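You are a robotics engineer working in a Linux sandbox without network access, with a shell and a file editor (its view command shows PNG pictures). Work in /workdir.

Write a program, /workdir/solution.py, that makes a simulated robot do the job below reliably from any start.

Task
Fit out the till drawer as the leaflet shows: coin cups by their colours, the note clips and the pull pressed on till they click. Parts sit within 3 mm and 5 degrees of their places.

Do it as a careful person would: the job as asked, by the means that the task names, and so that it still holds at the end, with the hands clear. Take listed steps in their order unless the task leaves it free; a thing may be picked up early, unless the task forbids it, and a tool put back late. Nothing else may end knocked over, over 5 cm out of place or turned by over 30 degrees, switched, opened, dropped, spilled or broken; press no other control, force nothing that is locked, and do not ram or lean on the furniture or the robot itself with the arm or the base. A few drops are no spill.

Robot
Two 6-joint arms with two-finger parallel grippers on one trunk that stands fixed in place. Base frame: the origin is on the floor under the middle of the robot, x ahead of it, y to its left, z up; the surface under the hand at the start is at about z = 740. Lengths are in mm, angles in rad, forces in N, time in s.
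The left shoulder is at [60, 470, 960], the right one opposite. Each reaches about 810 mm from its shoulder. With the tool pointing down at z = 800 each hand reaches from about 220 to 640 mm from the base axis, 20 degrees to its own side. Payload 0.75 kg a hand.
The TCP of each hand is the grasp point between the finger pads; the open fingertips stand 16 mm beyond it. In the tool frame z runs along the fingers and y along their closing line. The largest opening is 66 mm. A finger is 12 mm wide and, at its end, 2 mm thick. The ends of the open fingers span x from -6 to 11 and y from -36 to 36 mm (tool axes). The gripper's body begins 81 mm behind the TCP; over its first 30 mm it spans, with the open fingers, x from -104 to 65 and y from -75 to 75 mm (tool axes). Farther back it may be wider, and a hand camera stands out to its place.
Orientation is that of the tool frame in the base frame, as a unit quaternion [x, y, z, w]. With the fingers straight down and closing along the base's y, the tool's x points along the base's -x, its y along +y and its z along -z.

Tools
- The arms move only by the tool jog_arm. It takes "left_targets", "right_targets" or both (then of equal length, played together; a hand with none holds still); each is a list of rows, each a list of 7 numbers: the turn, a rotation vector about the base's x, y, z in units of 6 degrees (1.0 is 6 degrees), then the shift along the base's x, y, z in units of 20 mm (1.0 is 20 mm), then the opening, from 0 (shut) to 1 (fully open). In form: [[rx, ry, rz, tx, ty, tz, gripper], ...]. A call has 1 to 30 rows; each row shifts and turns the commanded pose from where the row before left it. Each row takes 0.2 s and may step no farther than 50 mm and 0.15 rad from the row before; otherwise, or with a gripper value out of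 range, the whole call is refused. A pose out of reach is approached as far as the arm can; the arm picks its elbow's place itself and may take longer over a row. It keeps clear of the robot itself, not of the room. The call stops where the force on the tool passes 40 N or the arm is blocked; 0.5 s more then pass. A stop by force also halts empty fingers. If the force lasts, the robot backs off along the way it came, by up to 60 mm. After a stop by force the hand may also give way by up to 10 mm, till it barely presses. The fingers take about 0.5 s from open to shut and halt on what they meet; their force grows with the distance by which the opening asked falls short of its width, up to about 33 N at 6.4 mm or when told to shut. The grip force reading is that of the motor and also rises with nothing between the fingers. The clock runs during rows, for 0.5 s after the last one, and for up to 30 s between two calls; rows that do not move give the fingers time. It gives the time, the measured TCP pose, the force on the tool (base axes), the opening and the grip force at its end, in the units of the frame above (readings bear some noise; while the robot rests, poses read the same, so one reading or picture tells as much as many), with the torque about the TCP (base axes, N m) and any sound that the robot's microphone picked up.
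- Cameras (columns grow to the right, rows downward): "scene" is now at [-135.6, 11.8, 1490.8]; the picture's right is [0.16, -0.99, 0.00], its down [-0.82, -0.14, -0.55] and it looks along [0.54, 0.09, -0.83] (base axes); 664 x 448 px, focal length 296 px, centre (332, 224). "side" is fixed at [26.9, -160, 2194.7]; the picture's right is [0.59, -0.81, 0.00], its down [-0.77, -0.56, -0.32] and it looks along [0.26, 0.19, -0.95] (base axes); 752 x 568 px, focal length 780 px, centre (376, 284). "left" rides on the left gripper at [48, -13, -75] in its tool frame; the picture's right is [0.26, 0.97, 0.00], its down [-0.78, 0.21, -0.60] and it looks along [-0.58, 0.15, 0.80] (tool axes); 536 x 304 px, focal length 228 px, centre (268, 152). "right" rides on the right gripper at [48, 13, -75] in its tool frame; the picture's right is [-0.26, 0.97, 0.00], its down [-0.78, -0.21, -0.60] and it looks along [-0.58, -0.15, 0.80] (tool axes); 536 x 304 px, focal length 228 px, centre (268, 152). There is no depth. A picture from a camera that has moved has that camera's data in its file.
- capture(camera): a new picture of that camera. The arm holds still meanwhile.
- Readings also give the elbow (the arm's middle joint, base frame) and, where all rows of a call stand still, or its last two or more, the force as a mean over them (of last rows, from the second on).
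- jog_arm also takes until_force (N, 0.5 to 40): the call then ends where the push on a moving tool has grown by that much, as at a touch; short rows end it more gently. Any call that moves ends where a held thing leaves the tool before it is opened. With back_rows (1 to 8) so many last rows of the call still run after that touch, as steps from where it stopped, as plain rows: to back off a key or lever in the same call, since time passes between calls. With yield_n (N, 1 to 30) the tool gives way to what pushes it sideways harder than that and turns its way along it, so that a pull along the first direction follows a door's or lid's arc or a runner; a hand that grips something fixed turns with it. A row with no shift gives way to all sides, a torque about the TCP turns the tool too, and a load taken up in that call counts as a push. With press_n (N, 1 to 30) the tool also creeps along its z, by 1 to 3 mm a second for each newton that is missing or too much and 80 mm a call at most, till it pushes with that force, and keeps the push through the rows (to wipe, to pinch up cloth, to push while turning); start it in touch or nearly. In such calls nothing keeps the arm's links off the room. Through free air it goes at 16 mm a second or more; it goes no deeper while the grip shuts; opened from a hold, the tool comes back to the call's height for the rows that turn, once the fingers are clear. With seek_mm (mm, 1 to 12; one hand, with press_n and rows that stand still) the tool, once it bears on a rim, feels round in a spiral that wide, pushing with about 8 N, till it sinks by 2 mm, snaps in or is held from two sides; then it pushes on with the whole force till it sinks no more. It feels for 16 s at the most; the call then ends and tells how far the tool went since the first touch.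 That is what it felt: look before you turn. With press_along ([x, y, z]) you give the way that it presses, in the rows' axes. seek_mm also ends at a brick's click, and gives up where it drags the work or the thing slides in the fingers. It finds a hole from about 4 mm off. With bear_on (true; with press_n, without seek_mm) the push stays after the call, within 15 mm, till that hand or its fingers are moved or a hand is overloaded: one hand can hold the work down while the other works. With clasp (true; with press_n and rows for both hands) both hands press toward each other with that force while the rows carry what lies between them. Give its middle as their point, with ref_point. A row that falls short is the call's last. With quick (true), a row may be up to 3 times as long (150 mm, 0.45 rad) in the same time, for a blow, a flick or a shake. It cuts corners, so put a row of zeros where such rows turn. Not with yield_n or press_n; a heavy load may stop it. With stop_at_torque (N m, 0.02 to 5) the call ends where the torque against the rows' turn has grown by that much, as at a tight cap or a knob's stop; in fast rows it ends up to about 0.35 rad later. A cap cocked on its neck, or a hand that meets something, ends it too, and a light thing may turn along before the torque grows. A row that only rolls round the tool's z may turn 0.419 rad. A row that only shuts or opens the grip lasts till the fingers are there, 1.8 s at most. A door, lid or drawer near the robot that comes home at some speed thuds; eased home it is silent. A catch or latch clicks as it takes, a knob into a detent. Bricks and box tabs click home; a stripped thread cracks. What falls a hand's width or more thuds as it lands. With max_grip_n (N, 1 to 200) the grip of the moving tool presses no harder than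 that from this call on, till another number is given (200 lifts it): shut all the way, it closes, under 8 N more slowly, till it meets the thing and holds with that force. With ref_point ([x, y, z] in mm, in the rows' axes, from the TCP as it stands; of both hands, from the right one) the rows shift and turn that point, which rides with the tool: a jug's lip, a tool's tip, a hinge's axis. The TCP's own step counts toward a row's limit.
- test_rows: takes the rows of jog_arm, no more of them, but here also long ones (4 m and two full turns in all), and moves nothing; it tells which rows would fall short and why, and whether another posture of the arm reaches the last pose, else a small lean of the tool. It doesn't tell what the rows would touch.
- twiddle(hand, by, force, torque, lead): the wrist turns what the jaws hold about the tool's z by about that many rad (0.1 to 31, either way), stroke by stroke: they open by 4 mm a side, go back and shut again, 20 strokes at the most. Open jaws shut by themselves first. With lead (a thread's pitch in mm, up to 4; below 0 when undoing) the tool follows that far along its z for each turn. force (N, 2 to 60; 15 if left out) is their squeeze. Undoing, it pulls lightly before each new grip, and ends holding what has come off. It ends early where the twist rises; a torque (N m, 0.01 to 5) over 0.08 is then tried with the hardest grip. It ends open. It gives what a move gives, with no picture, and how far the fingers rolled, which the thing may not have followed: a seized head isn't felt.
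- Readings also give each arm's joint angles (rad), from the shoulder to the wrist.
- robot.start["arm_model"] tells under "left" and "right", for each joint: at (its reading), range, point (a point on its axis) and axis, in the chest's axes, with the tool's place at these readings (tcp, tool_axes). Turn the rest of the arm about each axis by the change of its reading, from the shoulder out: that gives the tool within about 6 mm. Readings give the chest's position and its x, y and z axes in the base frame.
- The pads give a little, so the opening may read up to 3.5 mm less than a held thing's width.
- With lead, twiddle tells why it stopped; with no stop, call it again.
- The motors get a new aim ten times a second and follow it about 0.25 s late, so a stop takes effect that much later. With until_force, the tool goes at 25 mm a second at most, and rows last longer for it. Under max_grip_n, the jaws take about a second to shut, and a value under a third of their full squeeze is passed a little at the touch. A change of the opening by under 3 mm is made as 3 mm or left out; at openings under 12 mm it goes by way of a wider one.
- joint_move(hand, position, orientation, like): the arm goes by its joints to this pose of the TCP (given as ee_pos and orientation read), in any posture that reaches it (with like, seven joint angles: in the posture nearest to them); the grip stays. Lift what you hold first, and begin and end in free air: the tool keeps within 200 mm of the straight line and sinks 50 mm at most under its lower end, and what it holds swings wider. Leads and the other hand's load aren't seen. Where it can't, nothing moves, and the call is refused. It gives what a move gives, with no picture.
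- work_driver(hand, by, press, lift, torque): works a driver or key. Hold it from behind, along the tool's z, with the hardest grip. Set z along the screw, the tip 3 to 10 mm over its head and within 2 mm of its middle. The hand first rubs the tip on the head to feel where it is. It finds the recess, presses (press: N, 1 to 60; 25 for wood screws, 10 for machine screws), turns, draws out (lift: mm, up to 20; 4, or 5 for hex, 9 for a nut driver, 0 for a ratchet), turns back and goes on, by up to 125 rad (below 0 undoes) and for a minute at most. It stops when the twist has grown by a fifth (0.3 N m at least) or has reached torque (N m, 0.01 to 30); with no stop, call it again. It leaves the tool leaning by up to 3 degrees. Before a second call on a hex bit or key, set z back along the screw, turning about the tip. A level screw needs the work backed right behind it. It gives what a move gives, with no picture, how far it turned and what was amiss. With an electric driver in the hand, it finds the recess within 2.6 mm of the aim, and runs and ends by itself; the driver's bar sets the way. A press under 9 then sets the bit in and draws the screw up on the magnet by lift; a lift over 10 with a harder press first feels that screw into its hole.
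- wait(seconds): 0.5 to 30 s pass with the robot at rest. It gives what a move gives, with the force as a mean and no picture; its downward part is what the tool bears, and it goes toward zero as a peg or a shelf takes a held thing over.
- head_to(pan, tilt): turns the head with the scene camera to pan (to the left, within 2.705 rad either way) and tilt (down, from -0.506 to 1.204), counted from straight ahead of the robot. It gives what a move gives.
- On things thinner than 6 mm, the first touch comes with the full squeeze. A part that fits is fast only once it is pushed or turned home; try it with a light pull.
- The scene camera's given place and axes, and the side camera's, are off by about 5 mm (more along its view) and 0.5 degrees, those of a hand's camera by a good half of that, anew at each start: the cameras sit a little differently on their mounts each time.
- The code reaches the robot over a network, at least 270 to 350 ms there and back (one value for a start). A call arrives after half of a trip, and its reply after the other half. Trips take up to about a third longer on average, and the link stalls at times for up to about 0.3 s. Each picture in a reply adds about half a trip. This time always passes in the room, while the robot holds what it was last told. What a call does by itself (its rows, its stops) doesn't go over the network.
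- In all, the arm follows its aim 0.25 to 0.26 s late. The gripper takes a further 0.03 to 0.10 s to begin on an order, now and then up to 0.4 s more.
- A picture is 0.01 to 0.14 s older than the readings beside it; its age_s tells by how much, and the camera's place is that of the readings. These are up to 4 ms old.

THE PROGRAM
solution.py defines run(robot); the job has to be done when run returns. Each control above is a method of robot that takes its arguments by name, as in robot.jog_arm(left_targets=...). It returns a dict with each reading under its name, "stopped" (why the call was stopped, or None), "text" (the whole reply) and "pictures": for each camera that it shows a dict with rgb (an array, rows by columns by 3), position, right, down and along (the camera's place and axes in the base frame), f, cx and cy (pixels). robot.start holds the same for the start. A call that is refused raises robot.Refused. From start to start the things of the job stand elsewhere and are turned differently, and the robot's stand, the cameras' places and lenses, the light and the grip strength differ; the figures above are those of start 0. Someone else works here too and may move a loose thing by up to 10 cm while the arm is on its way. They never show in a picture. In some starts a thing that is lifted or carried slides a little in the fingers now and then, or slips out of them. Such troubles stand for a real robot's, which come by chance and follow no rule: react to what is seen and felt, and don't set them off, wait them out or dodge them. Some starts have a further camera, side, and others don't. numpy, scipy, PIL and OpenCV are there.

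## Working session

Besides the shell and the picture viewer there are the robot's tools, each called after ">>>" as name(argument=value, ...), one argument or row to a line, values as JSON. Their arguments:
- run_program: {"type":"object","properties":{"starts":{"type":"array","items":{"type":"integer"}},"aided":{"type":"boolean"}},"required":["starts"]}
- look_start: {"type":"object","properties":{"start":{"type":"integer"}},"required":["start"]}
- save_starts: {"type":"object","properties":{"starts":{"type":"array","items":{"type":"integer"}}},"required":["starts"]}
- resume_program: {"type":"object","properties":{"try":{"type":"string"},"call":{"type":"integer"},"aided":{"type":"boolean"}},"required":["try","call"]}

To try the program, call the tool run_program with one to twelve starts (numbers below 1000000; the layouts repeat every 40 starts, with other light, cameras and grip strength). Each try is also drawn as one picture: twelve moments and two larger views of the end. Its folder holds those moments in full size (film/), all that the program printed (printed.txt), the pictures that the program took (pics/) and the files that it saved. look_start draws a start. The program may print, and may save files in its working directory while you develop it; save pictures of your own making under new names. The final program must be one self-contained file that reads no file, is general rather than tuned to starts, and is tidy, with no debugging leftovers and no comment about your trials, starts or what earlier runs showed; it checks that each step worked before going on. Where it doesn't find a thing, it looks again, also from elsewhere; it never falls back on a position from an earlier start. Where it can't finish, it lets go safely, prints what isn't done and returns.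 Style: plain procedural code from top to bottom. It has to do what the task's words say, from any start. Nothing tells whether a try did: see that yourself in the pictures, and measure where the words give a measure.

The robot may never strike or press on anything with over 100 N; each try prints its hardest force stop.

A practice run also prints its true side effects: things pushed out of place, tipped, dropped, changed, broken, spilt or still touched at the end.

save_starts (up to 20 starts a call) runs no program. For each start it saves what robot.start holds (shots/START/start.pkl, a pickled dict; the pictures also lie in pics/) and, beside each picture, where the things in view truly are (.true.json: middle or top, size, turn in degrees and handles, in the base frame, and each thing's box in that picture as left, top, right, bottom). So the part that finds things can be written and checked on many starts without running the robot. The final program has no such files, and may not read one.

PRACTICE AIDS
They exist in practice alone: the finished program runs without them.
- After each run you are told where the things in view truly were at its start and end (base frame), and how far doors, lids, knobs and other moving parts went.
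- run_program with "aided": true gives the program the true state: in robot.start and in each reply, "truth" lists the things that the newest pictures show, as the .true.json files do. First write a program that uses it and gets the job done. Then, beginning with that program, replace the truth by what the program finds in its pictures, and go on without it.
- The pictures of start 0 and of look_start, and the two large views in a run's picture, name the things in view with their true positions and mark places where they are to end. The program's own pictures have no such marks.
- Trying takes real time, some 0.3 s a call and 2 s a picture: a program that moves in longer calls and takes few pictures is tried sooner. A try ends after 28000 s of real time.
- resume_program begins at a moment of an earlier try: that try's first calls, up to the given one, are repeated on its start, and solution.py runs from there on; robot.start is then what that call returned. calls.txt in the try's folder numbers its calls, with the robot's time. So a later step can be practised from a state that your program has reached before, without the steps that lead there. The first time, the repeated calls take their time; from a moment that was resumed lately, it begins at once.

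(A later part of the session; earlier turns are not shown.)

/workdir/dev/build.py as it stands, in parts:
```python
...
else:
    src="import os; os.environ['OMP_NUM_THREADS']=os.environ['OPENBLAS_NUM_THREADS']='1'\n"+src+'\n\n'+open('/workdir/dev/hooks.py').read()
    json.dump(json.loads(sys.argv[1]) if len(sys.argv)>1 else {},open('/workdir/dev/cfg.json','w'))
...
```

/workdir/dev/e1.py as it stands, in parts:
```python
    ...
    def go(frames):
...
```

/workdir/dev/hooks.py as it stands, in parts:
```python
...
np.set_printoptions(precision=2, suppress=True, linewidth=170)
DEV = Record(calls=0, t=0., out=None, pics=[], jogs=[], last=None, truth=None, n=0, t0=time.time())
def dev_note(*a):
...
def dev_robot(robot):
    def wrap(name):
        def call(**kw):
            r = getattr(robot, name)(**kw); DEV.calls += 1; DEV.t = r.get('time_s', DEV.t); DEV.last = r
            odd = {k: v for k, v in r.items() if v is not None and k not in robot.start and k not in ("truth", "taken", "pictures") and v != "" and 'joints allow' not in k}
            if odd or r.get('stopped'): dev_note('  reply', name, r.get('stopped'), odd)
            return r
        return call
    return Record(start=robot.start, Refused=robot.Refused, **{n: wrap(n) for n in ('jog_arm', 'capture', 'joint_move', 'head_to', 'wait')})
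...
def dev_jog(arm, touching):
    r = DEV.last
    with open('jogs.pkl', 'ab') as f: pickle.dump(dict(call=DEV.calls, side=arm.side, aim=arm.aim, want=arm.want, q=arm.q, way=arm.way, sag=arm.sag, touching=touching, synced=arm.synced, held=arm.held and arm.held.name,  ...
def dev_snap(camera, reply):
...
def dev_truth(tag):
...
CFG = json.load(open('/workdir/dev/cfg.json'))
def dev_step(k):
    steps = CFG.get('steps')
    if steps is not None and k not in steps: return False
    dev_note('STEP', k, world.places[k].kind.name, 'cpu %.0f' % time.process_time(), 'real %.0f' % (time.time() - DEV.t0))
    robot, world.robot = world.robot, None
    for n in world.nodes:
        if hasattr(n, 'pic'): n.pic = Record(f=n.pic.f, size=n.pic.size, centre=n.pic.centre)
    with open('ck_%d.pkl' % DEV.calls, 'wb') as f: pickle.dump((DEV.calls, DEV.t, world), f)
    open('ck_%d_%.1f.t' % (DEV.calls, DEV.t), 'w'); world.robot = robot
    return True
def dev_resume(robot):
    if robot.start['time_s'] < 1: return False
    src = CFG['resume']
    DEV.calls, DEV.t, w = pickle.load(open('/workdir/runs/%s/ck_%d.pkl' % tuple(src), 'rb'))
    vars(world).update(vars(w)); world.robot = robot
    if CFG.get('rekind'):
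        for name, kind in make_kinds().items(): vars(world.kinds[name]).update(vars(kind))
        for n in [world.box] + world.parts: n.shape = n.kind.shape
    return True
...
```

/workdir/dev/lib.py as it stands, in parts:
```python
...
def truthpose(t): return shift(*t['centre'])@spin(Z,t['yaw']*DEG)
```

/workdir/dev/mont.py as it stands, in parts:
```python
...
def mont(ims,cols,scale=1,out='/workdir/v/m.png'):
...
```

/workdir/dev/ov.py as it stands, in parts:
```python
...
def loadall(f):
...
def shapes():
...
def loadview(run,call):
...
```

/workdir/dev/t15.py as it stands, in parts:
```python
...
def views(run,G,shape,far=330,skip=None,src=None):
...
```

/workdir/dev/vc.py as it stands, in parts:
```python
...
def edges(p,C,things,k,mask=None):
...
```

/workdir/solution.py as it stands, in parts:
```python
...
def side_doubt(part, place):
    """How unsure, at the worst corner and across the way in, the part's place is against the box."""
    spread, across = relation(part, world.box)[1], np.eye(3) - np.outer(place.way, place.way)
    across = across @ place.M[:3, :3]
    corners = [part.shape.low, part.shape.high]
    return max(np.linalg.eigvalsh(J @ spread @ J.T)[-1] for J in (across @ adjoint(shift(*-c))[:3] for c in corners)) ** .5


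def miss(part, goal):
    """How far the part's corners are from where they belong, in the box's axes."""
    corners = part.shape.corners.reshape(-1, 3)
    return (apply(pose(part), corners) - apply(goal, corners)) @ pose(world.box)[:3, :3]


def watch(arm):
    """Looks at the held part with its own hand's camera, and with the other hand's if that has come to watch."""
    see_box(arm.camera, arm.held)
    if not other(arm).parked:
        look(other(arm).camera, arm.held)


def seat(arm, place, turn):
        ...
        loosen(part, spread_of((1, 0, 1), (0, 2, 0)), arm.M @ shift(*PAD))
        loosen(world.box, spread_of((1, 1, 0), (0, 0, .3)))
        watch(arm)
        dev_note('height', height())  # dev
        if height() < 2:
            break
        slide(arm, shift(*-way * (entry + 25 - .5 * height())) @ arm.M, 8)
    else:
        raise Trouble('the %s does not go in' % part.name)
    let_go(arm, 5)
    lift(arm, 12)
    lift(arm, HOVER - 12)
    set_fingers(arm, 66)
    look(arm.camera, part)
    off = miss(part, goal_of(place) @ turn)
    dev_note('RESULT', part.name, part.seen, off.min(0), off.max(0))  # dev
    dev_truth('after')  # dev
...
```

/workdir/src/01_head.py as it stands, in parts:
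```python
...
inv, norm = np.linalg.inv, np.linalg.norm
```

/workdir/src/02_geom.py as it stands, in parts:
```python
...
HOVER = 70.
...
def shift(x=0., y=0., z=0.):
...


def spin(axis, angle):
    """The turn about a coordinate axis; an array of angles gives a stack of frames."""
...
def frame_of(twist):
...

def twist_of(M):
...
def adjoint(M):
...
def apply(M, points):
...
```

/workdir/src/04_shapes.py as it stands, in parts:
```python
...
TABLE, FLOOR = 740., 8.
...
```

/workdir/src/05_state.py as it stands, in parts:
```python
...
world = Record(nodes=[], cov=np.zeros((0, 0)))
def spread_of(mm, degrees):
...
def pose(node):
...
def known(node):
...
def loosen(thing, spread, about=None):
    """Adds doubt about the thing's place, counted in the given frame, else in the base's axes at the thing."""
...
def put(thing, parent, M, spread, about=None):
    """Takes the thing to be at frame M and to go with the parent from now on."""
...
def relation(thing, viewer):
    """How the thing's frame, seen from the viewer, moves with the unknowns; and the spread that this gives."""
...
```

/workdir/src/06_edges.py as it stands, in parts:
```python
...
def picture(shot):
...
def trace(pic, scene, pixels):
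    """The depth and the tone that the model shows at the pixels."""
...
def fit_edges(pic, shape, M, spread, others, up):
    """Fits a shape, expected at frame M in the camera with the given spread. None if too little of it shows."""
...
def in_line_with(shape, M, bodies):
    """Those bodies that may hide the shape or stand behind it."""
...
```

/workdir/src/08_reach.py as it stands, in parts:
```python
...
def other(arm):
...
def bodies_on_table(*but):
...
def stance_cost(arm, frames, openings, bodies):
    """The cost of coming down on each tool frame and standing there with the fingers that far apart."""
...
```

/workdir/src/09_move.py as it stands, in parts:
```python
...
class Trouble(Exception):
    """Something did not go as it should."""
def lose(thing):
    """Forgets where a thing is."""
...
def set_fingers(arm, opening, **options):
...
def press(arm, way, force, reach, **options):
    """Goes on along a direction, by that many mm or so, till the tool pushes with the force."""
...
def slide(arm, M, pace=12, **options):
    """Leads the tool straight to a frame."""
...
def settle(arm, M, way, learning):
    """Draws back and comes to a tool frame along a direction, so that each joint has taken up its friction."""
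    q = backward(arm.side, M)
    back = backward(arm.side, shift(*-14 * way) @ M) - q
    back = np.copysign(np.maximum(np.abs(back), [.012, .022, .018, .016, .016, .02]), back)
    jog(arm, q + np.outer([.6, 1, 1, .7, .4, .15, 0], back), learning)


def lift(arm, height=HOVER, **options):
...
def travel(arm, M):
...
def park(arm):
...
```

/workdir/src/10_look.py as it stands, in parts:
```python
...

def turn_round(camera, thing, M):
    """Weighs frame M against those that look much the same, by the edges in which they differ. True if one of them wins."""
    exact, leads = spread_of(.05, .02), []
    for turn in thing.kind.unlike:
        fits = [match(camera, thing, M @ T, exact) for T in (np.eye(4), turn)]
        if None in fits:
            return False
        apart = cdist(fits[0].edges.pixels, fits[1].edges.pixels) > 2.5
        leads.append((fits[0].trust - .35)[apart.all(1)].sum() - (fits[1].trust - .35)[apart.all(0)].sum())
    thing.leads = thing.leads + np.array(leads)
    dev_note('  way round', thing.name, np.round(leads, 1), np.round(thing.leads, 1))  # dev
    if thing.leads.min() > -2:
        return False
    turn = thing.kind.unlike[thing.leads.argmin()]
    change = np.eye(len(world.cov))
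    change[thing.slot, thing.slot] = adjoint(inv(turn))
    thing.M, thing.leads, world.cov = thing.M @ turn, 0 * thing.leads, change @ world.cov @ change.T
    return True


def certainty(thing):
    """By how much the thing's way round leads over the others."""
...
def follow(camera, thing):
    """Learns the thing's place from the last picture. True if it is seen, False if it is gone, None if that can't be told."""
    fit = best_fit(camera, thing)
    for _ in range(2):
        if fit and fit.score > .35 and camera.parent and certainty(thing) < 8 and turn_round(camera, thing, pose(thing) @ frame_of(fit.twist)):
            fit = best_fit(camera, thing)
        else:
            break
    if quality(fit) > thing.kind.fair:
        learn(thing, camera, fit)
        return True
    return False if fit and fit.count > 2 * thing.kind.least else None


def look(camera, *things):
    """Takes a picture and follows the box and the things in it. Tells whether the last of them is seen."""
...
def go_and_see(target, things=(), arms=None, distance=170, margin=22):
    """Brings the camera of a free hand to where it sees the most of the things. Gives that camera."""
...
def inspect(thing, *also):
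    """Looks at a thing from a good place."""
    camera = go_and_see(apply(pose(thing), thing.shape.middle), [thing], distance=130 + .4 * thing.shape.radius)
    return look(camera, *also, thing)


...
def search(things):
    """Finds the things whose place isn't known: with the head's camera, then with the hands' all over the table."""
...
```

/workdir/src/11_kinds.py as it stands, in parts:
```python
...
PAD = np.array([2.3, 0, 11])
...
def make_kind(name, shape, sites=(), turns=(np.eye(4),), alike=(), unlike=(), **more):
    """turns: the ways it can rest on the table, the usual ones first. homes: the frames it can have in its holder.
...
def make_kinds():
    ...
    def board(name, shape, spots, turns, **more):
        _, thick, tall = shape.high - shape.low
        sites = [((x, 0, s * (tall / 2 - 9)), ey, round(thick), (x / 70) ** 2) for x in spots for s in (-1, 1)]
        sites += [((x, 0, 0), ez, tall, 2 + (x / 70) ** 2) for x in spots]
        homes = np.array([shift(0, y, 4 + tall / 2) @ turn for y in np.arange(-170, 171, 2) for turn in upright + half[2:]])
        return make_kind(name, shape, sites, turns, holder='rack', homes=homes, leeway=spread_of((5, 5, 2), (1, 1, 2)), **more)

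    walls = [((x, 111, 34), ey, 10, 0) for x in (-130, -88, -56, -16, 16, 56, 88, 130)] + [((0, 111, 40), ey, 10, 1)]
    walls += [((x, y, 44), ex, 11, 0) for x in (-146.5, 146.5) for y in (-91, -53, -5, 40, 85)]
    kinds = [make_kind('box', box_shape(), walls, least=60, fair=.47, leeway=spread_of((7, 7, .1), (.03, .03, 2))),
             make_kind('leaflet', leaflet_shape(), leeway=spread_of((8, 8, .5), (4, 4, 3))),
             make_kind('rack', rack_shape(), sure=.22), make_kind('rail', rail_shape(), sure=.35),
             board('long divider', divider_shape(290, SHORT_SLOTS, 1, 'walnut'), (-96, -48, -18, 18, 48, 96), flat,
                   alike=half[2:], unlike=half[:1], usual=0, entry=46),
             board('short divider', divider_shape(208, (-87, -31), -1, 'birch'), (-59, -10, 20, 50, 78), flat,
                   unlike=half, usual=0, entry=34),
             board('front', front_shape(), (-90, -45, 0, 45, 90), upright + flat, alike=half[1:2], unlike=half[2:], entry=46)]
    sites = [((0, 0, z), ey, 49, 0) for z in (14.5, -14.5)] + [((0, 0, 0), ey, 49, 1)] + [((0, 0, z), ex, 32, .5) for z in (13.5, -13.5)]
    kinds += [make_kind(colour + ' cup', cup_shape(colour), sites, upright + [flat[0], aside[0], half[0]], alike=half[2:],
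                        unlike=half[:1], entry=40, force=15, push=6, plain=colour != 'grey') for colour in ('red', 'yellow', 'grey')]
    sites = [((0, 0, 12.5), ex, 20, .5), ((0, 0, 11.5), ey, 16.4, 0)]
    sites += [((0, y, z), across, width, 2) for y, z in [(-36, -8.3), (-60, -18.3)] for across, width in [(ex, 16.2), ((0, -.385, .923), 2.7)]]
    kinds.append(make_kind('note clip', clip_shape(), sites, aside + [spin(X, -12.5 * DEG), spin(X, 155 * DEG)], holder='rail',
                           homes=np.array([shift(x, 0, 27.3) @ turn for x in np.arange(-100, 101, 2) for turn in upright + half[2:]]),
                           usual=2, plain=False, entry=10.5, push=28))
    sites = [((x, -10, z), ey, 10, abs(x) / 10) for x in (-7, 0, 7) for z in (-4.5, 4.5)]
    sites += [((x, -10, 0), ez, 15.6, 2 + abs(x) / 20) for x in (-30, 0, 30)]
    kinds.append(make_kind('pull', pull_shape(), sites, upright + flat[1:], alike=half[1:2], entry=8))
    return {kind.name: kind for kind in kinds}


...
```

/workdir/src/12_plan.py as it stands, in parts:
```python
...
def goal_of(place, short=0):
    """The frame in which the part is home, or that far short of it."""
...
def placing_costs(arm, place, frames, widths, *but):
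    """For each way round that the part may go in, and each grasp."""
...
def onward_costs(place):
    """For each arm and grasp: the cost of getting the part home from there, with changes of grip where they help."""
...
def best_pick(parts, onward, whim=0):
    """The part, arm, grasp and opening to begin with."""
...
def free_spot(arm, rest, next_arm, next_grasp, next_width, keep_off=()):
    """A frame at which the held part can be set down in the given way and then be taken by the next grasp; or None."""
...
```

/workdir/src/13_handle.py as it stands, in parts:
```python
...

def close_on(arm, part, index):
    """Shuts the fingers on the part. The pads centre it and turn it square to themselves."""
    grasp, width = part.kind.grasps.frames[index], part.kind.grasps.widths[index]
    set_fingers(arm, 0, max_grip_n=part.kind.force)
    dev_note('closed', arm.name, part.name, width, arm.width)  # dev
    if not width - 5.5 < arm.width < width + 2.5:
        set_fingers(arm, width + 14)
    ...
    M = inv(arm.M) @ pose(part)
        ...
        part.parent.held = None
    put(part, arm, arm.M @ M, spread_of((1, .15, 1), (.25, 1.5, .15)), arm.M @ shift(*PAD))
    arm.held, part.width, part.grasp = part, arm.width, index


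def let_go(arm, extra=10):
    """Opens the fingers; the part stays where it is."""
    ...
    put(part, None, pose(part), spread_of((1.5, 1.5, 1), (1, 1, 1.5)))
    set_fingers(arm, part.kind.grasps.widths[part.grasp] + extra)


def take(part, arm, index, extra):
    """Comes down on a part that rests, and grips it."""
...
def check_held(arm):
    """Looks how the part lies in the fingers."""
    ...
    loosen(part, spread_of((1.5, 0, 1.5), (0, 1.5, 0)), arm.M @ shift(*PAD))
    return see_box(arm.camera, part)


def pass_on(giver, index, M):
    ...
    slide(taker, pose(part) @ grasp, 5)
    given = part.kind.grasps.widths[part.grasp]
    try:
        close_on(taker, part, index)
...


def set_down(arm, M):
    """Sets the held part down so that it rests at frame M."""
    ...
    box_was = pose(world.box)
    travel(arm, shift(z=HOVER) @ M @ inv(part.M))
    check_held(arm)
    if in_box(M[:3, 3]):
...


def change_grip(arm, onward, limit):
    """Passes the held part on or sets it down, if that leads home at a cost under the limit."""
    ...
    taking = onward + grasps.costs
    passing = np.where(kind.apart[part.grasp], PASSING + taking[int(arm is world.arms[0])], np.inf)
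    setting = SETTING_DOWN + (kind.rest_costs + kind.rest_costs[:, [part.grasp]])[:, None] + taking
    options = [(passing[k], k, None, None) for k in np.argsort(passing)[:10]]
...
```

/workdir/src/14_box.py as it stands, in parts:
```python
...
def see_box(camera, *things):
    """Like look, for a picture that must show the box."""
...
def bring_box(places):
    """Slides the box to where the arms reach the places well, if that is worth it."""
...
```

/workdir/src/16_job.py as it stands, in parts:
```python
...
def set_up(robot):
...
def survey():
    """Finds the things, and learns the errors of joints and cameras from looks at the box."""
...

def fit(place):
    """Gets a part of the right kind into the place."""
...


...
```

View /workdir/v/m.png

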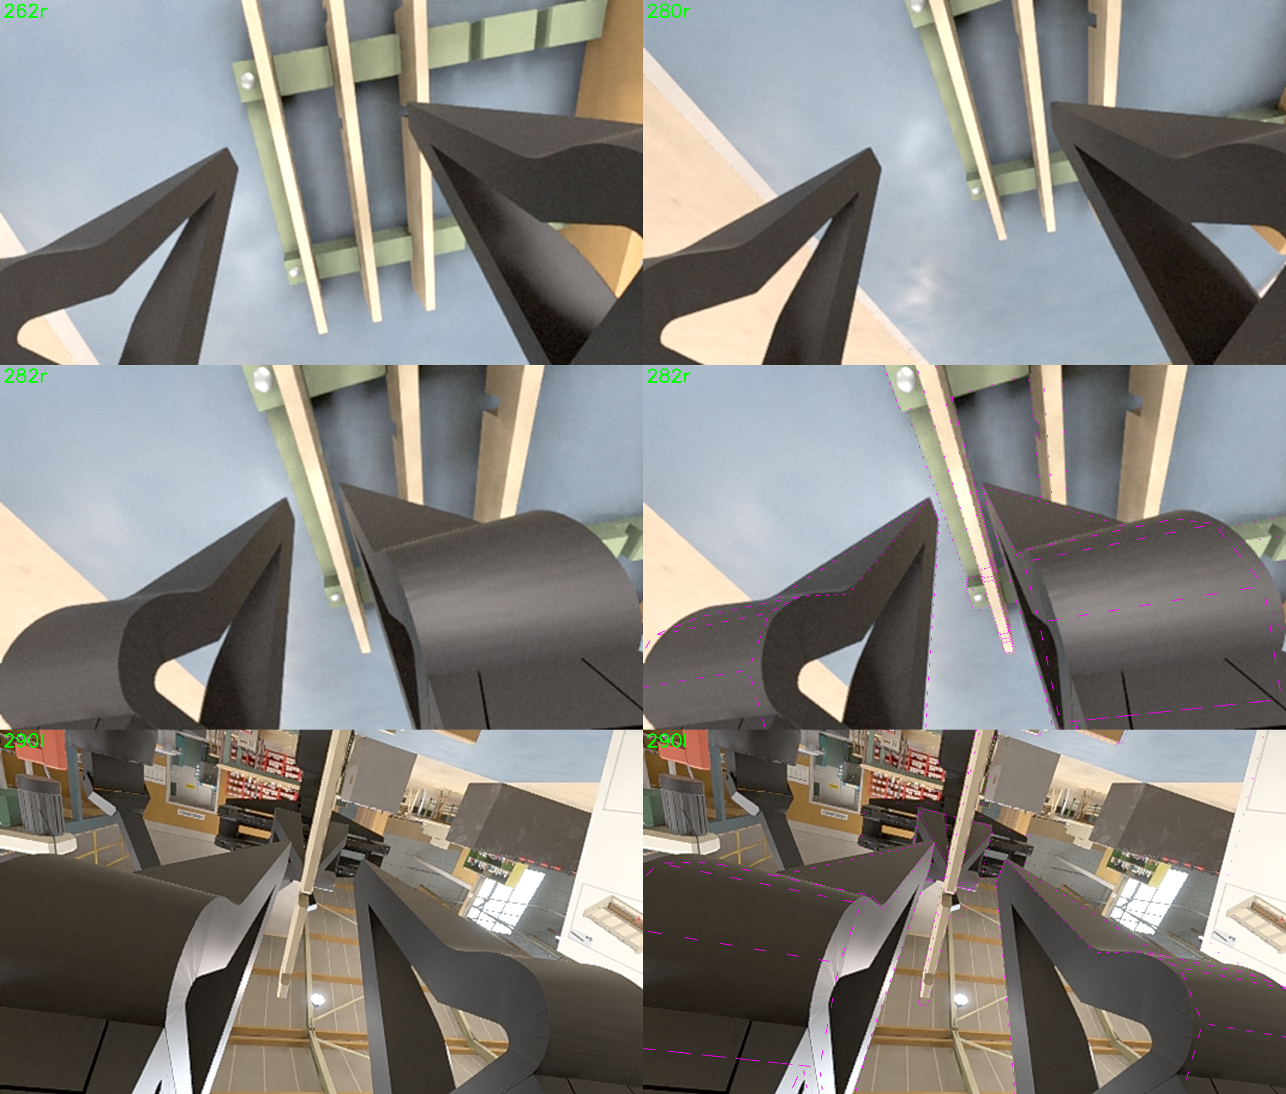

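```bash
cd /workdir/dev; cat lib.py; cat > t32.py <<'EOF'
from ov import *
run='016_start40'
V=loadall(f'/workdir/runs/{run}/views.pkl')
for v in V:
    if v['call'] in (33,260,262,274,276,278,280,282):
        print(v['call'],v['cam'],[ (M[:3,3].round().tolist(),M[:3,0].round(1).tolist(),M[2,2].round(1)) for n,M in v['bodies'] if n=='short divider'])
print([(t['centre'],t['yaw'],t['tilt']) for t in [v for v in V if v['call']==262][0]['truth'] if 'short' in t['name']])
EOF
python3 t32.py
```

```text
"""loads src/*.py into this namespace, plus drawing helpers"""
import os; os.environ['OMP_NUM_THREADS']=os.environ['OPENBLAS_NUM_THREADS']='1'
import glob,pickle,time,sys
for _f in sorted(glob.glob('/workdir/src/[0-9]*.py')): exec(compile(open(_f).read(),_f,'exec'))
np.set_printoptions(precision=2,suppress=True,linewidth=170)
from mont import mont
def overlay(pic,bodies,show=None,scale=2,gamma=.7,up=np.array([0,0,-1.])):
    im=cv2.resize((np.clip(pic.rgb/np.percentile(pic.rgb,98),0,1)**gamma*255).astype('u1'),None,fx=scale,fy=scale,interpolation=cv2.INTER_CUBIC)
    sc=stage(pic,bodies,up)
    for k,(s,M) in enumerate(bodies):
        if show is not None and k not in show: continue
        P=apply(M,s.points); ok=P[:,2]>15; uv=project(pic,P); ok&=(uv>0).all(1)&(uv<pic.size).all(1)
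        if not ok.any(): continue
        P=P[ok]; tn=s.tangents[ok]@M[:3,:3].T; v=trace(pic,sc,uv[ok])[0]>P[:,2]-.3
        for a,b in zip(project(pic,(P-.45*tn)[v]),project(pic,(P+.45*tn)[v])):
            cv2.line(im,tuple((((a+.5)*scale-.5)*16).astype(int).tolist()),tuple((((b+.5)*scale-.5)*16).astype(int).tolist()),(255,0,255),1,cv2.LINE_AA,4)
    return im
def campose(p):
    M=shift(*p['position']); M[:3,:3]=Rotation.from_matrix(np.array([p['right'],p['down'],p['along']]).T).as_matrix(); return M
def mount0(s):
    r=np.array([.256*s,.9667,0]); a=np.array([-.577,.1528*s,.8022]); M=shift(48,-13.3*s,-74.2); M[:3,:3]=Rotation.from_matrix(np.array([r,np.cross(a,r),a]).T).as_matrix(); return M
def shapefit(build,b,free,colour,groups,iters=5,step=2.5,wide=2.,lim=2.):
    """groups: list of dict(views=[dict(pic,M (camera<-group frame),arg,others)], G (group frame->shape, refined), S prior cov)"""
    b=dict(b)
    for it in range(iters):
        cache={}; H=np.eye(len(free))*.02; g=np.zeros(len(free)); sc=[]; keep=[]
        for gr in groups:
            gr.setdefault('t',np.zeros(6)); A=inv(gr['S']); ga=-A@gr['t']; B=np.zeros((6,len(free)))
            for v in gr['views']:
                arg=v.get('arg')
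                if arg not in cache:
                    mk=lambda b:build(b) if arg is None else build(b,arg)
                    P0=mk(b); S=solid(P0,colour,step); rows=edge_samples(P0,step)
                    pts=lambda P:np.array([P[k][i]+(P[k][j]-P[k][i])*t for k,i,j,t in rows])
                    base=pts(P0); from scipy.spatial import cKDTree; ix=cKDTree(base).query(S.points)[1]
                    cache[arg]=S,np.stack([(pts(mk({**b,k:b[k]+.01}))-base)[ix]/.01 for k in free],2)
                S,dP=cache[arg]; M=v['M']@gr['G']@frame_of(gr['t']); v['body']=(S,M); up=v.get('up',np.array([0,0,-1.]))
                if 'own' in v:
                    f=fit_edges(v['pic'],S,M,v['own'],v.get('others',[]),up)
                    if f is None: continue
                    M=M@frame_of(f.twist); v['body']=(S,M)
                e=visible_edges(v['pic'],S,M,v.get('others',[]),up)
                if len(e.index)<10: continue
                s=max(.8,wide*.6**it); off,st=edge_peaks(v['pic'],e,int(3*s+2))
                w=st*np.exp(-.5*(off/s)**2); W=w.sum(1); y=(w*off).sum(1)/(W+1e-12); W=W/(W+.15); sc.append(W.mean()); v['score']=W.mean(); W=W/(2+len(W)/60)
                Js=np.einsum('ni,nik->nk',e.slope[:,:3],dP[e.index]); J=e.slope; Wm=np.diag(W)
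                if 'own' in v:
                    y=y+J@f.twist; Wm=Wm-Wm@J@inv(J.T@Wm@J+inv(v['own']))@J.T@Wm
                A=A+J.T@Wm@J; ga+=J.T@Wm@y; B+=J.T@Wm@Js; H+=Js.T@Wm@Js; g+=Js.T@Wm@y
            H-=B.T@inv(A)@B; g-=B.T@inv(A)@ga; keep.append((gr,A,ga,B))
        d=np.clip(np.linalg.solve(H,g),-lim,lim)
        for gr,A,ga,B in keep: gr['t']=gr['t']+np.linalg.solve(A,ga-B@d)
        for k,x in zip(free,d): b[k]=round(b[k]+float(x),2)
    print(np.percentile(sc,[10,50,90]),' '.join(f'{k}={b[k]}±{s:.1f}' for k,s in zip(free,np.sqrt(np.diag(inv(H))))))
    return b
def SD(*a): return np.diag(np.array(a,float)*[1,1,1,DEG,DEG,DEG])**2
def setup0(start):
    world.nodes=[]; world.cov=np.zeros((0,0))
    world.upper_arm=solid([block(-30,85,-35,35,-20,330)],'black',12); world.forearm=solid([block(-30,30,-35,35,-30,320)],'black',12)
    world.arms=[add_arm('left',1,start),add_arm('right',-1,start)]
    return {a.name:a for a in world.arms}
def fake_start(L):
    st=dict(next(p for p in L if 'left_ee_pos' in p['state'])['state']); st['pictures']={}
    for h,s in(('left',1),('right',-1)):
        C=forward(s,read_joints(st,h,s))@mount0(s); st['pictures'][h]=dict(position=C[:3,3],right=C[:3,0],down=C[:3,1],along=C[:3,2])
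    return st
def truthpose(t): return shift(*t['centre'])@spin(Z,t['yaw']*DEG)
33 right [([440.0, -364.0, 757.0], [1.0, -0.1, -0.0], np.float64(1.0)), ([435.0, -402.0, 756.0], [-1.0, 0.1, -0.0], np.float64(-1.0)), ([443.0, -326.0, 757.0], [1.0, -0.1, -0.0], np.float64(-1.0))]
33 right [([440.0, -364.0, 757.0], [1.0, -0.1, -0.0], np.float64(1.0)), ([435.0, -402.0, 756.0], [-1.0, 0.1, -0.0], np.float64(-1.0)), ([443.0, -326.0, 757.0], [1.0, -0.1, -0.0], np.float64(-1.0))]
260 right [([440.0, -363.0, 757.0], [1.0, -0.1, -0.0], np.float64(1.0)), ([435.0, -401.0, 755.0], [-1.0, 0.1, -0.0], np.float64(-1.0)), ([443.0, -325.0, 757.0], [1.0, -0.1, -0.0], np.float64(-1.0))]
262 right [([440.0, -363.0, 757.0], [1.0, -0.1, -0.0], np.float64(1.0)), ([435.0, -401.0, 755.0], [-1.0, 0.1, -0.0], np.float64(-1.0)), ([443.0, -325.0, 757.0], [1.0, -0.1, -0.0], np.float64(-1.0))]
274 right [([440.0, -363.0, 757.0], [1.0, -0.1, -0.0], np.float64(1.0)), ([436.0, -402.0, 754.0], [-1.0, 0.1, -0.0], np.float64(-1.0)), ([443.0, -325.0, 757.0], [1.0, -0.1, 0.0], np.float64(-1.0))]
276 right [([440.0, -363.0, 757.0], [1.0, -0.1, -0.0], np.float64(1.0)), ([436.0, -402.0, 755.0], [-1.0, 0.1, -0.0], np.float64(-1.0)), ([442.0, -325.0, 756.0], [1.0, -0.1, -0.0], np.float64(-1.0))]
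278 right [([440.0, -363.0, 757.0], [1.0, -0.1, -0.0], np.float64(1.0)), ([436.0, -402.0, 755.0], [-1.0, 0.1, -0.0], np.float64(-1.0)), ([442.0, -325.0, 756.0], [1.0, -0.1, -0.0], np.float64(-1.0))]
280 right [([440.0, -363.0, 757.0], [1.0, -0.1, -0.0], np.float64(1.0)), ([435.0, -401.0, 754.0], [-1.0, 0.1, -0.0], np.float64(-1.0))]
282 right [([440.0, -363.0, 757.0], [1.0, -0.1, -0.0], np.float64(1.0)), ([435.0, -401.0, 755.0], [-1.0, 0.1, -0.0], np.float64(-1.0))]
[([438.0, -324.0, 757.0], -5.0, 0), ([434.0, -362.0, 757.0], -5.0, 0), ([431.0, -399.0, 757.0], -5.0, 0)]
```

```bash
cd /workdir/dev; cat > t32.py <<'EOF'
from ov import *
run='016_start40'; S=shapes()
ims=[]
for call in (262,282):
    v=loadview(run,call); pic=picture(v); view=inv(v['C'])
    B=[(n,S[n],view@M) for n,M in v['bodies'] if n in S and n!=v['cam']]
    k=[i for i,b in enumerate(B) if b[0]=='short divider'][1]
    others=[(s,M) for i,(n,s,M) in enumerate(B) if i!=k]
    for T in (np.eye(4),spin(Y,np.pi)):
        M=B[k][2]@T
        f=fit_edges(pic,S['short divider'],M,spread_of(.05,.02),in_line_with(S['short divider'],M,others),view[:3,Z])
        im=cv2.resize((np.clip(pic.rgb/np.percentile(pic.rgb,98),0,1)**.7*255).astype('u1'),None,fx=4,fy=4,interpolation=cv2.INTER_CUBIC)
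        for p,n,t in zip(f.edges.pixels,f.edges.normal,f.trust):
            c=((p+.5)*4).astype(int); cv2.line(im,tuple(c),tuple((c+n*6).astype(int)),(int(255*(1-t)),int(200*t),0),2)
        ims.append(np.ascontiguousarray(im[:,650:1450]))
mont(ims,4,.42)
EOF
python3 t32.py
```

```text
(no output)
```

View /workdir/v/m.png

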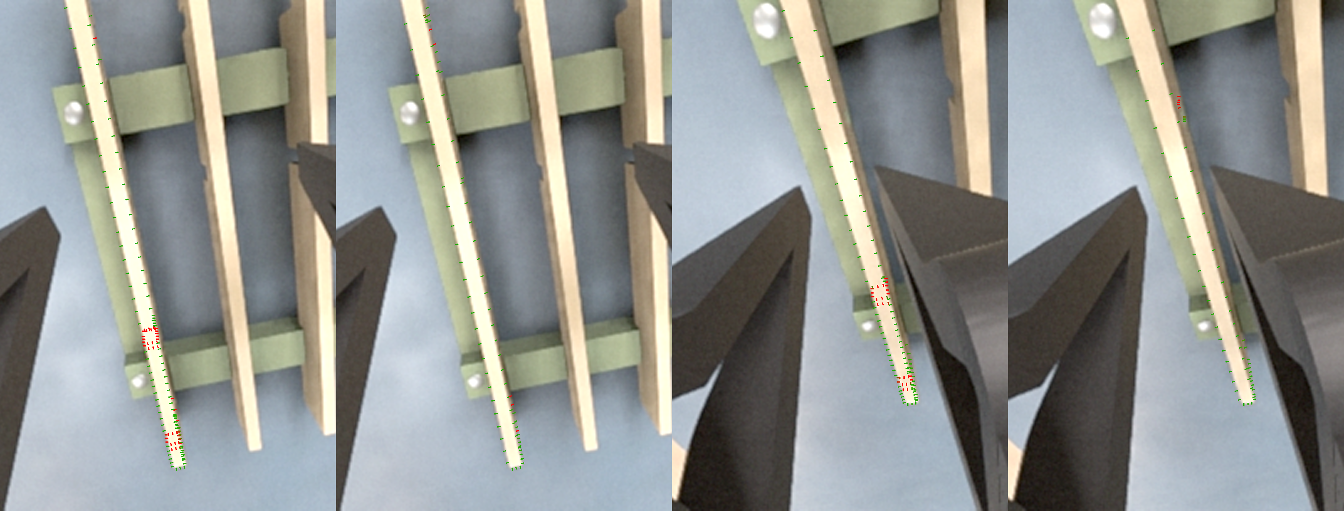

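```bash
cd /workdir; python3 - <<'EOF'
import re
p='src/10_look.py'; s=open(p).read()
old=s[s.index("        apart = cdist(fits[0]"):s.index("    thing.leads = thing.leads + np.array")]
s=s.replace(old,"        leads.append(own_evidence(*fits) - own_evidence(*fits[::-1]))\n")
s=s.replace('''def turn_round(''','''def own_evidence(fit, rival):
    """How well the picture bears out those edges of a fit that its rival does not have."""
    apart = fit.edges.pixels[:, None] - rival.edges.pixels
    shared = ((np.abs((apart * rival.edges.normal).sum(2)) < 2) & (norm(apart, axis=2) < 20)
              & (np.abs(fit.edges.normal @ rival.edges.normal.T) > .85))
    return (fit.trust - .35)[~shared.any(1)].sum()


def turn_round(''')
open(p,'w').write(s)
EOF
cd dev; cat > t33.py <<'EOF'
from ov import *
S=shapes(); half=[spin(a,np.pi) for a in (X,Y,Z)]
UN={'short divider':half,'front':half[2:],'long divider':half[:1],'red cup':half[:1],'yellow cup':half[:1],'grey cup':half[:1]}
res={}
for run in [r.split('/')[-1] for r in sorted(glob.glob('/workdir/runs/01[56]*'))]:
    V={v['call']:v for v in loadall(f'/workdir/runs/{run}/views.pkl') if v['call']<285 and v['cam']!='scene' and v['truth']}
    for call,v in V.items():
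        v['rgb']=cv2.imread(f'/workdir/runs/{run}/v/{call}.png')[...,::-1]; pic=picture(v); view=inv(v['C'])
        B=[(n,S[n],M) for n,M in v['bodies'] if n in S and n!=v['cam']]
        for k,(n,s,M) in enumerate(B):
            if n not in UN or M[2,3]>775: continue
            T=[t for t in v['truth'] if t['name'].split()[-1]==n.split()[-1] and norm(np.array(t['centre'])-M[:3,3])<10 and t['tilt']<3]
            if not T: continue
            G=truthpose(T[0]); M=min([M@h for h in [np.eye(4)]+half],key=lambda A:norm(A[:3,:3]-G[:3,:3]))
            others=in_line_with(s,view@M,[(s2,view@M2) for i,(n2,s2,M2) in enumerate(B) if i!=k])
            f=fit_edges(pic,s,view@M,spread_of(1.5,.5),others,view[:3,Z])
            if f is None or f.score<.35 or f.count<17: continue
            M=M@frame_of(f.twist)
            fs=[fit_edges(pic,s,view@M@h,spread_of(.05,.02),others,view[:3,Z]) for h in [np.eye(4)]+UN[n]]
            if None in fs: continue
            res.setdefault(n.split()[-1] if 'cup' in n else n,[]).append([own_evidence(fs[0],g)-own_evidence(g,fs[0]) for g in fs[1:]])
for n,r in res.items():
    r=np.array(r); print(n,len(r)); print(np.percentile(r,[0,2,10,25,50,75,90],axis=0).T)
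EOF
python3 t33.py
```

```text
cup 502
[[-0.7  -0.13  0.    2.89 10.15 16.63 20.89]]
long divider 187
[[-2.93 -1.3   0.    1.33  4.41  9.45 11.87]]
short divider 227
[[-1.91 -1.25 -0.34  0.    1.45  5.09  7.48]
 [-4.69 -1.71  0.33  2.71  5.38  8.98 12.02]
 [-4.69 -0.8   0.    0.6   2.4   6.31  8.92]]
```

```bash
cd /workdir; python3 - <<'EOF'
def sub(p,a,b,n=1):
    s=open(p).read(); assert a in s,(p,a); open(p,'w').write(s.replace(a,b) if n==0 else s.replace(a,b,n))
sub('src/10_look.py',"if thing.leads.min() > -2:","if thing.leads.min() > -2.5:")
sub('src/10_look.py',"certainty(thing) < 8 and","certainty(thing) < 15 and")
sub('src/09_move.py',"[.6, 1, 1, .7, .4, .15, 0]","[.6, 1, 1, .8, .62, .46, .32, .2, .11, .05, .015, 0]")
sub('src/13_handle.py','''def close_on(''','''def grasp_of(part):
    """The index of the listed grasp that is nearest to the way in which the part is held."""
    probes = np.array([PAD, PAD + [20, 0, 0], PAD - [0, 0, 30]])
    return norm(apply(part.kind.grasps.frames, probes) - apply(inv(part.M), probes), axis=2).sum(1).argmin()


def close_on(''')
sub('src/13_handle.py',"arm.held, part.width, part.grasp = part, arm.width, index","arm.held, part.width = part, arm.width")
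sub('src/13_handle.py',"    set_fingers(arm, part.kind.grasps.widths[part.grasp] + extra)","    set_fingers(arm, part.width + 1 + extra)")
sub('src/13_handle.py',"    given = part.kind.grasps.widths[part.grasp]\n","    given = part.width\n")
sub('src/13_handle.py',"kind.apart[part.grasp]","kind.apart[grasp_of(part)]")
sub('src/13_handle.py',"kind.rest_costs[:, [part.grasp]]","kind.rest_costs[:, [grasp_of(part)]]")
sub('src/13_handle.py',"    return see_box(arm.camera, part)","    return look(arm.camera, part)")
sub('src/13_handle.py',"    travel(arm, shift(z=HOVER) @ M @ inv(part.M))\n    check_held(arm)","    travel(arm, shift(z=HOVER) @ M @ inv(part.M))\n    check_held(arm)")
sub('src/11_kinds.py',"usual=0, entry=46)","usual=0, entry=46, guided=36)")
sub('src/11_kinds.py',"usual=0, entry=34)","usual=0, entry=34, guided=8)")
sub('src/11_kinds.py',"unlike=half[2:], entry=46)","unlike=half[2:], entry=46, guided=36)")
sub('src/11_kinds.py',"entry=40, force=15","entry=40, guided=18, force=15")
sub('src/11_kinds.py',"entry=10.5, push=28","entry=10.5, guided=6, push=28")
sub('src/11_kinds.py',"entry=8))","entry=8, guided=5))")
sub('src/11_kinds.py',"        return make_kind(name, shape, sites, turns, holder='rack', homes=homes, leeway=spread_of((5, 5, 2), (1, 1, 2)), **more)",
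"""        pokes = [((x, 0, tall / 2), np.pi / 2) for x in spots]
        return make_kind(name, shape, sites, turns, holder='rack', homes=homes, pokes=pokes,
                         leeway=spread_of((5, 5, 2), (1, 1, 2)), **more)""")
sub('src/11_kinds.py',"""    kinds += [make_kind(colour + ' cup',""","""    pokes = [((0, 23 * s, 20), np.pi / 2) for s in (-1, 1)] + [((14.5 * s, 0, 20), 0) for s in (-1, 1)]
    kinds += [make_kind(colour + ' cup',""")
sub('src/11_kinds.py',"guided=18, force=15","guided=18, pokes=pokes, force=15")
sub('src/11_kinds.py',"guided=6, push=28","guided=6, pokes=[((0, 0, 16.5), yaw) for yaw in (0, np.pi / 2)], push=28")
sub('dev/hooks.py',"and 'joints allow' not in k}","and 'joints allow' not in k and 'mean' not in k}")
sub('dev/hooks.py',"            return r\n","            if DEV.t - DEV.begun > CFG.get('limit', 500): dev_note('LIMIT'); raise DevStop()\n            return r\n")
sub('dev/hooks.py',"DEV = Record(","class DevStop(BaseException): pass\nDEV = Record(begun=0., ")
sub('dev/hooks.py',"    robot, world.robot = world.robot, None\n","    robot, world.robot = world.robot, None; DEV.begun = DEV.t\n")
sub('dev/hooks.py',"    vars(world).update(vars(w)); world.robot = robot\n","    vars(world).update(vars(w)); world.robot = robot; DEV.begun = DEV.t\n    exec(CFG.get('exec', ''))\n")
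EOF
cat > src/15_seat.py <<'EOF'
# ---------------------------------------------------------------- seating a part

def side_doubt(part, place):
    """How unsure, at the worst corner and across the way in, the part's place is against the box."""
    spread, across = relation(part, world.box)[1], np.eye(3) - np.outer(place.way, place.way)
    across = across @ place.M[:3, :3]
    corners = [part.shape.low, part.shape.high]
    return max(np.linalg.eigvalsh(J @ spread @ J.T)[-1] for J in (across @ adjoint(shift(*-c))[:3] for c in corners)) ** .5


def misfit(part, place):
    """The frame, in the box's axes at the place, by which the part is off it."""
    frames = inv(shift(*place.M[:3, 3])) @ inv(pose(world.box)) @ pose(part) @ part.kind.alike
    frames[:, :3, :3] = frames[:, :3, :3] @ place.M[:3, :3].T
    return frames[np.trace(frames, 0, 1, 2).argmax()]


def miss(part, place):
    """How far the part's corners are from where they belong, in the box's axes."""
    corners = part.shape.corners.reshape(-1, 3) @ place.M[:3, :3].T
    return apply(misfit(part, place), corners) - corners


def height(part, place):
    """How far the part's proudest corner still has to go."""
    return -(miss(part, place) @ place.way).min()


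def astray(part, place):
    """How far the part's worst corner is out of line with its way in."""
    return np.abs(miss(part, place) * (1 - np.abs(place.way))).max()


def watch(arm):
    """Looks at the held part with its own hand's camera, and with the other hand's if that has come to watch."""
    see_box(arm.camera, arm.held)
    if not other(arm).parked:
        look(other(arm).camera, arm.held)


def measure(arm, place, afresh):
    """Looks from more places, till it is well known how the held part lies over the box."""
    part, way = arm.held, pose(world.box)[:3, :3] @ place.way
    watch(arm)
    for n in range(3):
        dev_note('doubt', side_doubt(part, place))  # dev
        if side_doubt(part, place) < .65 and part.seen and world.box.seen and (n or not afresh):
            break
        arm.sweep = [way * (place.kind.entry + 12), way * -30]
        try:
            inspect(part, world.box)
        finally:
            arm.sweep = ()


def seat(arm, place, turn):
    """Lines the held part up with its place, and presses it in till it is guided there. Then lets go."""
    part, kind, way = arm.held, place.kind, pose(world.box)[:3, :3] @ place.way

    def tool(short):
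        return goal_of(place, short) @ turn @ inv(part.M)

    def is_guided():
        loosen(part, spread_of((1, 0, 1), (0, 2, 0)), arm.M @ shift(*PAD))
        loosen(world.box, spread_of((1, 1, 0), (0, 0, .3)))
        dev_note('pressed', height(part, place), DEV.last[arm.name + '_wrist_force'])  # dev
        watch(arm)
        dev_note('height', height(part, place), astray(part, place))  # dev
        dev_truth('pressed')  # dev
        return height(part, place) < kind.guided

    park(other(arm))
    travel(arm, shift(z=max(HOVER + (kind.entry + 14) * place.way[Z], 15)) @ tool(kind.entry + 14))
    check_held(arm)
    for attempt in range(4):
        slide(arm, tool(kind.entry + 12), 8)
        measure(arm, place, attempt)
        for n in range(9):
            settle(arm, tool(kind.entry + 3), way, .5 if n else 1)
            watch(arm) if n < 2 else look(arm.camera)
            dev_note('aim', miss(part, place).min(0), miss(part, place).max(0))  # dev
            if astray(part, place) < .55 + .07 * n:
                break
        dev_truth('before')  # dev
        press(arm, way, kind.push, kind.entry + 3)
        if is_guided():
            break
        press(arm, way, kind.push, 60, seek_mm=4)
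        if is_guided():
            break
        part.leads = np.minimum(part.leads, 2)
        slide(arm, shift(*-way * (kind.entry + 20 - .5 * height(part, place))) @ arm.M, 8)
    else:
        raise Trouble('the %s does not go in' % part.name)
    let_go(arm, 5)
    put(part, world.box, pose(part), spread_of((1, 1, 3), 1))
    place.part = part
    lift(arm, 12)
    lift(arm, HOVER - 12)
    set_fingers(arm, 66)
    see_box(arm.camera, part)


def poke(place):
    """Presses with shut fingertips where the part stands proudest."""
    part, choices = place.part, []
    leans = [spin(Z, turn) @ spin(X, a) @ spin(Y, np.pi + b) @ shift(-2.6, 0, -16)
             for turn in (0, np.pi) for a in (-.3, 0, .3) for b in (-.4, -.2, 0, .2, .4)]
    M = shift(*place.M[:3, 3]) @ misfit(part, place) @ place.M @ shift(*-place.M[:3, :3].T @ place.M[:3, 3])
    for point, yaw in part.kind.pokes:
        frames = shift(*apply(M, np.array(point))) @ spin(Z, yaw + twist_of(place.M)[5]) @ leans
        for arm in world.arms:
            costs = stance_cost(arm, shift(z=5) @ pose(world.box) @ frames, 0, bodies_on_table()) - apply(M, np.array(point))[Z]
            choices.append((costs.min() + arm.parked, arm, frames[costs.argmin()]))
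    cost, arm, frame = min(choices, key=lambda choice: choice[0])
    if cost == np.inf:
        raise Trouble('the %s cannot be pressed' % part.name)
    park(other(arm))
    travel(arm, shift(z=40) @ pose(world.box) @ frame)
    see_box(arm.camera)
    set_fingers(arm, 0)
    slide(arm, shift(z=6) @ pose(world.box) @ frame)
    settle(arm, shift(z=4) @ pose(world.box) @ frame, -np.eye(3)[Z], 1)
    press(arm, (0, 0, -1), part.kind.push + 4, height(part, place) + 10)
    lift(arm)
    set_fingers(arm, 66)
    loosen(part, spread_of((.5, .5, 4), 2))
    see_box(arm.camera, part)


def finish(place):
    """Checks the part in its place and presses it home where it is not. False if it has to come out again."""
    part = place.part
    for n in range(4):
        if not part.seen or height(part, place) > 2 or astray(part, place) > 2.5:
            loosen(part, spread_of(1.5, 1))
            if not inspect(part) and not inspect(part):
                lose(part)
                break
        dev_note('RESULT', part.name, part.seen, miss(part, place).min(0), miss(part, place).max(0))  # dev
        dev_truth('after')  # dev
        if height(part, place) < 2 + .4 * n and astray(part, place) < 3:
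            return True
        if n == 3 or astray(part, place) > 6:
            put(part, None, pose(part), spread_of(1.5, 1))
            break
        poke(place)
    place.part = None
    return False
EOF
python3 - <<'EOF'
p='/workdir/src/16_job.py'; s=open(p).read()
s=s[:s.index('def fit(place)')]+'''def recover():
    """Gets the hands up and away from whatever they were at."""
    for arm in world.arms:
        if arm.M[Z, Z] < -.4 and arm.M[Z, 3] < TABLE + 100:
            if not arm.held and arm.opening < arm.width:
                set_fingers(arm, arm.width + 10)
            lift(arm, TABLE + 125 - arm.M[Z, 3])


def advance(place, whim):
    """Does the next thing that brings a part nearer to the place."""
    onward, arm = onward_costs(place), next((arm for arm in world.arms if arm.held), None)
    if arm is None:
        parts = [part for part in world.parts if part.kind is place.kind and part.parent is None]
        if all(part.M is None for part in parts):
            search(parts)
        if all(part.M is None for part in parts):
            raise Trouble('no %s is to be found' % place.kind.name)
        part, arm, index, extra = best_pick([part for part in parts if part.M is not None], onward, whim)
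        if not take(part, arm, index, extra):
            return
        lift(arm)
    part = arm.held
    if part.kind is not place.kind:
        return put_away(arm)
    costs = placing_costs(arm, place, inv(part.M)[None], part.width + 1)[:, 0]
    costs += np.inf if part.kind.grasps.costs[grasp_of(part)] >= 2 else 0
    dev_note('direct', costs)  # dev
    if change_grip(arm, onward, costs.min() - 2):
        return
    if costs.min() == np.inf:
        return put_away(arm)
    seat(arm, place, place.kind.alike[costs.argmin()])


def fit(place):
    """Gets a part of the right kind into the place. False if that fails again and again."""
    troubled = False
    for attempt in range(25):
        try:
            if troubled:
                troubled = False
                recover()
            if not known(world.box):
                search([world.box])
            elif place.part is None:
                advance(place, attempt // 4)
            if place.part and finish(place):
                return True
        except Trouble as trouble:
            print('%s: %s' % (place.kind.name, trouble))
            dev_note('TROUBLE', trouble)  # dev
            troubled = True
    return False


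def run(robot):
    robot = dev_robot(robot)  # dev
    try:  # dev
        if not dev_resume(robot):  # dev
            set_up(robot)
            survey()
            dev_step(0)  # dev
        if not any(place.part for place in world.places) and not CFG.get('nobox'):  # dev
            bring_box(world.places)
        for k, place in enumerate(world.places):
            if place.part is None and dev_step(k):
                if not fit(place):
                    break
        DEV.begun = DEV.t
        for arm in world.arms:
            park(arm)
        dev_step(-1)  # dev
    except DevStop:  # dev
        pass  # dev
'''
open(p,'w').write(s)
p='/workdir/src/13_handle.py'; s=open(p).read()
s=s.replace('''def change_grip(''','''def put_away(arm):
    """Sets the held part down in any way in which it can rest."""
    part = arm.held
    for k in np.argsort(part.kind.rest_costs[:, grasp_of(part)]):
        M = free_spot(arm, part.kind.rests[k], arm, inv(part.M), part.width)
        if M is not None:
            return set_down(arm, M)
    raise Trouble('no free spot for the %s' % part.name)


def change_grip(''')
open(p,'w').write(s)
p='/workdir/src/10_look.py'; s=open(p).read()
s=s.replace('''    camera = go_and_see(apply(pose(thing), thing.shape.middle), [thing], distance=130 + .4 * thing.shape.radius)''','''    camera = go_and_see(apply(pose(thing), thing.shape.middle), [thing, *also], distance=130 + .4 * thing.shape.radius)''')
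open(p,'w').write(s)
p='/workdir/dev/hooks.py'; s=open(p).read()
s=s.replace("if steps is not None and k not in steps: return False","if steps is not None and k not in steps and k >= 0: return False")
open(p,'w').write(s)
EOF
python3 dev/build.py '{"resume":["016_start40",256],"rekind":1,"steps":[2,3,4,5],"limit":300,"exec":"for p in world.parts: p.leads = 0 * p.leads"}'
```

```text
2058 lines
```

>>> resume_program(
  try="016_start40",
  call=256,
  aided=true,
)

```text
start 40: the program ran to its end; ended at 1073 s after 326 calls; force stops 0; side effects: till front is still touched; picture: runs/018_start40/film.png
truly, at the start (base frame, mm): till drawer box middle [541.0, -10.0, 767.0], turned -89.0 degrees; long divider middle [445.0, -248.0, 757.0], turned -5.0 degrees; long divider middle [441.0, -286.0, 757.0], turned -5.0 degrees; short divider middle [438.0, -324.0, 757.0], turned -5.0 degrees; short divider middle [434.0, -362.0, 757.0], turned -5.0 degrees; short divider middle [431.0, -399.0, 757.0], turned -5.0 degrees; oak front middle [449.0, -205.0, 767.0], turned 175.0 degrees; coin cup middle [412.0, 365.0, 760.0], turned -59.0 degrees; coin cup middle [412.0, 497.0, 760.0], turned 122.0 degrees; coin cup middle [333.0, 151.0, 760.0], turned -86.0 degrees; coin cup middle [351.0, 301.0, 760.0], turned -64.0 degrees; coin cup middle [493.0, 420.0, 760.0], turned -150.0 degrees; coin cup middle [331.0, 374.0, 760.0], turned 58.0 degrees; coin cup middle [360.0, 232.0, 760.0], turned -104.0 degrees; coin cup middle [452.0, 216.0, 760.0], turned -107.0 degrees; brass pull middle [346.0, 54.0, 748.0], turned -91.0 degrees
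truly, at the end (base frame, mm): till drawer box middle [386.0, 14.0, 767.0], turned -92.0 degrees; long divider middle [361.0, 15.0, 761.0], turned 88.0 degrees; long divider middle [305.0, 17.0, 761.0], turned 88.0 degrees; short divider middle [391.0, 14.0, 761.0], turned -2.0 degrees; short divider middle [395.0, 86.0, 761.0], turned -2.0 degrees; short divider middle [389.0, -58.0, 761.0], turned -2.0 degrees; oak front middle [281.0, 14.0, 794.0], turned -92.0 degrees; coin cup middle [412.0, 365.0, 760.0], turned -59.0 degrees; coin cup middle [412.0, 497.0, 760.0], turned 122.0 degrees; coin cup middle [413.0, 288.0, 760.0], turned -46.0 degrees; coin cup middle [351.0, 301.0, 760.0], turned -64.0 degrees; coin cup middle [493.0, 420.0, 760.0], turned -150.0 degrees; coin cup middle [331.0, 374.0, 760.0], turned 58.0 degrees; coin cup middle [360.0, 232.0, 760.0], turned -104.0 degrees; coin cup middle [452.0, 216.0, 760.0], turned -107.0 degrees; brass pull middle [497.0, 308.0, 748.0], turned -29.0 degrees
```

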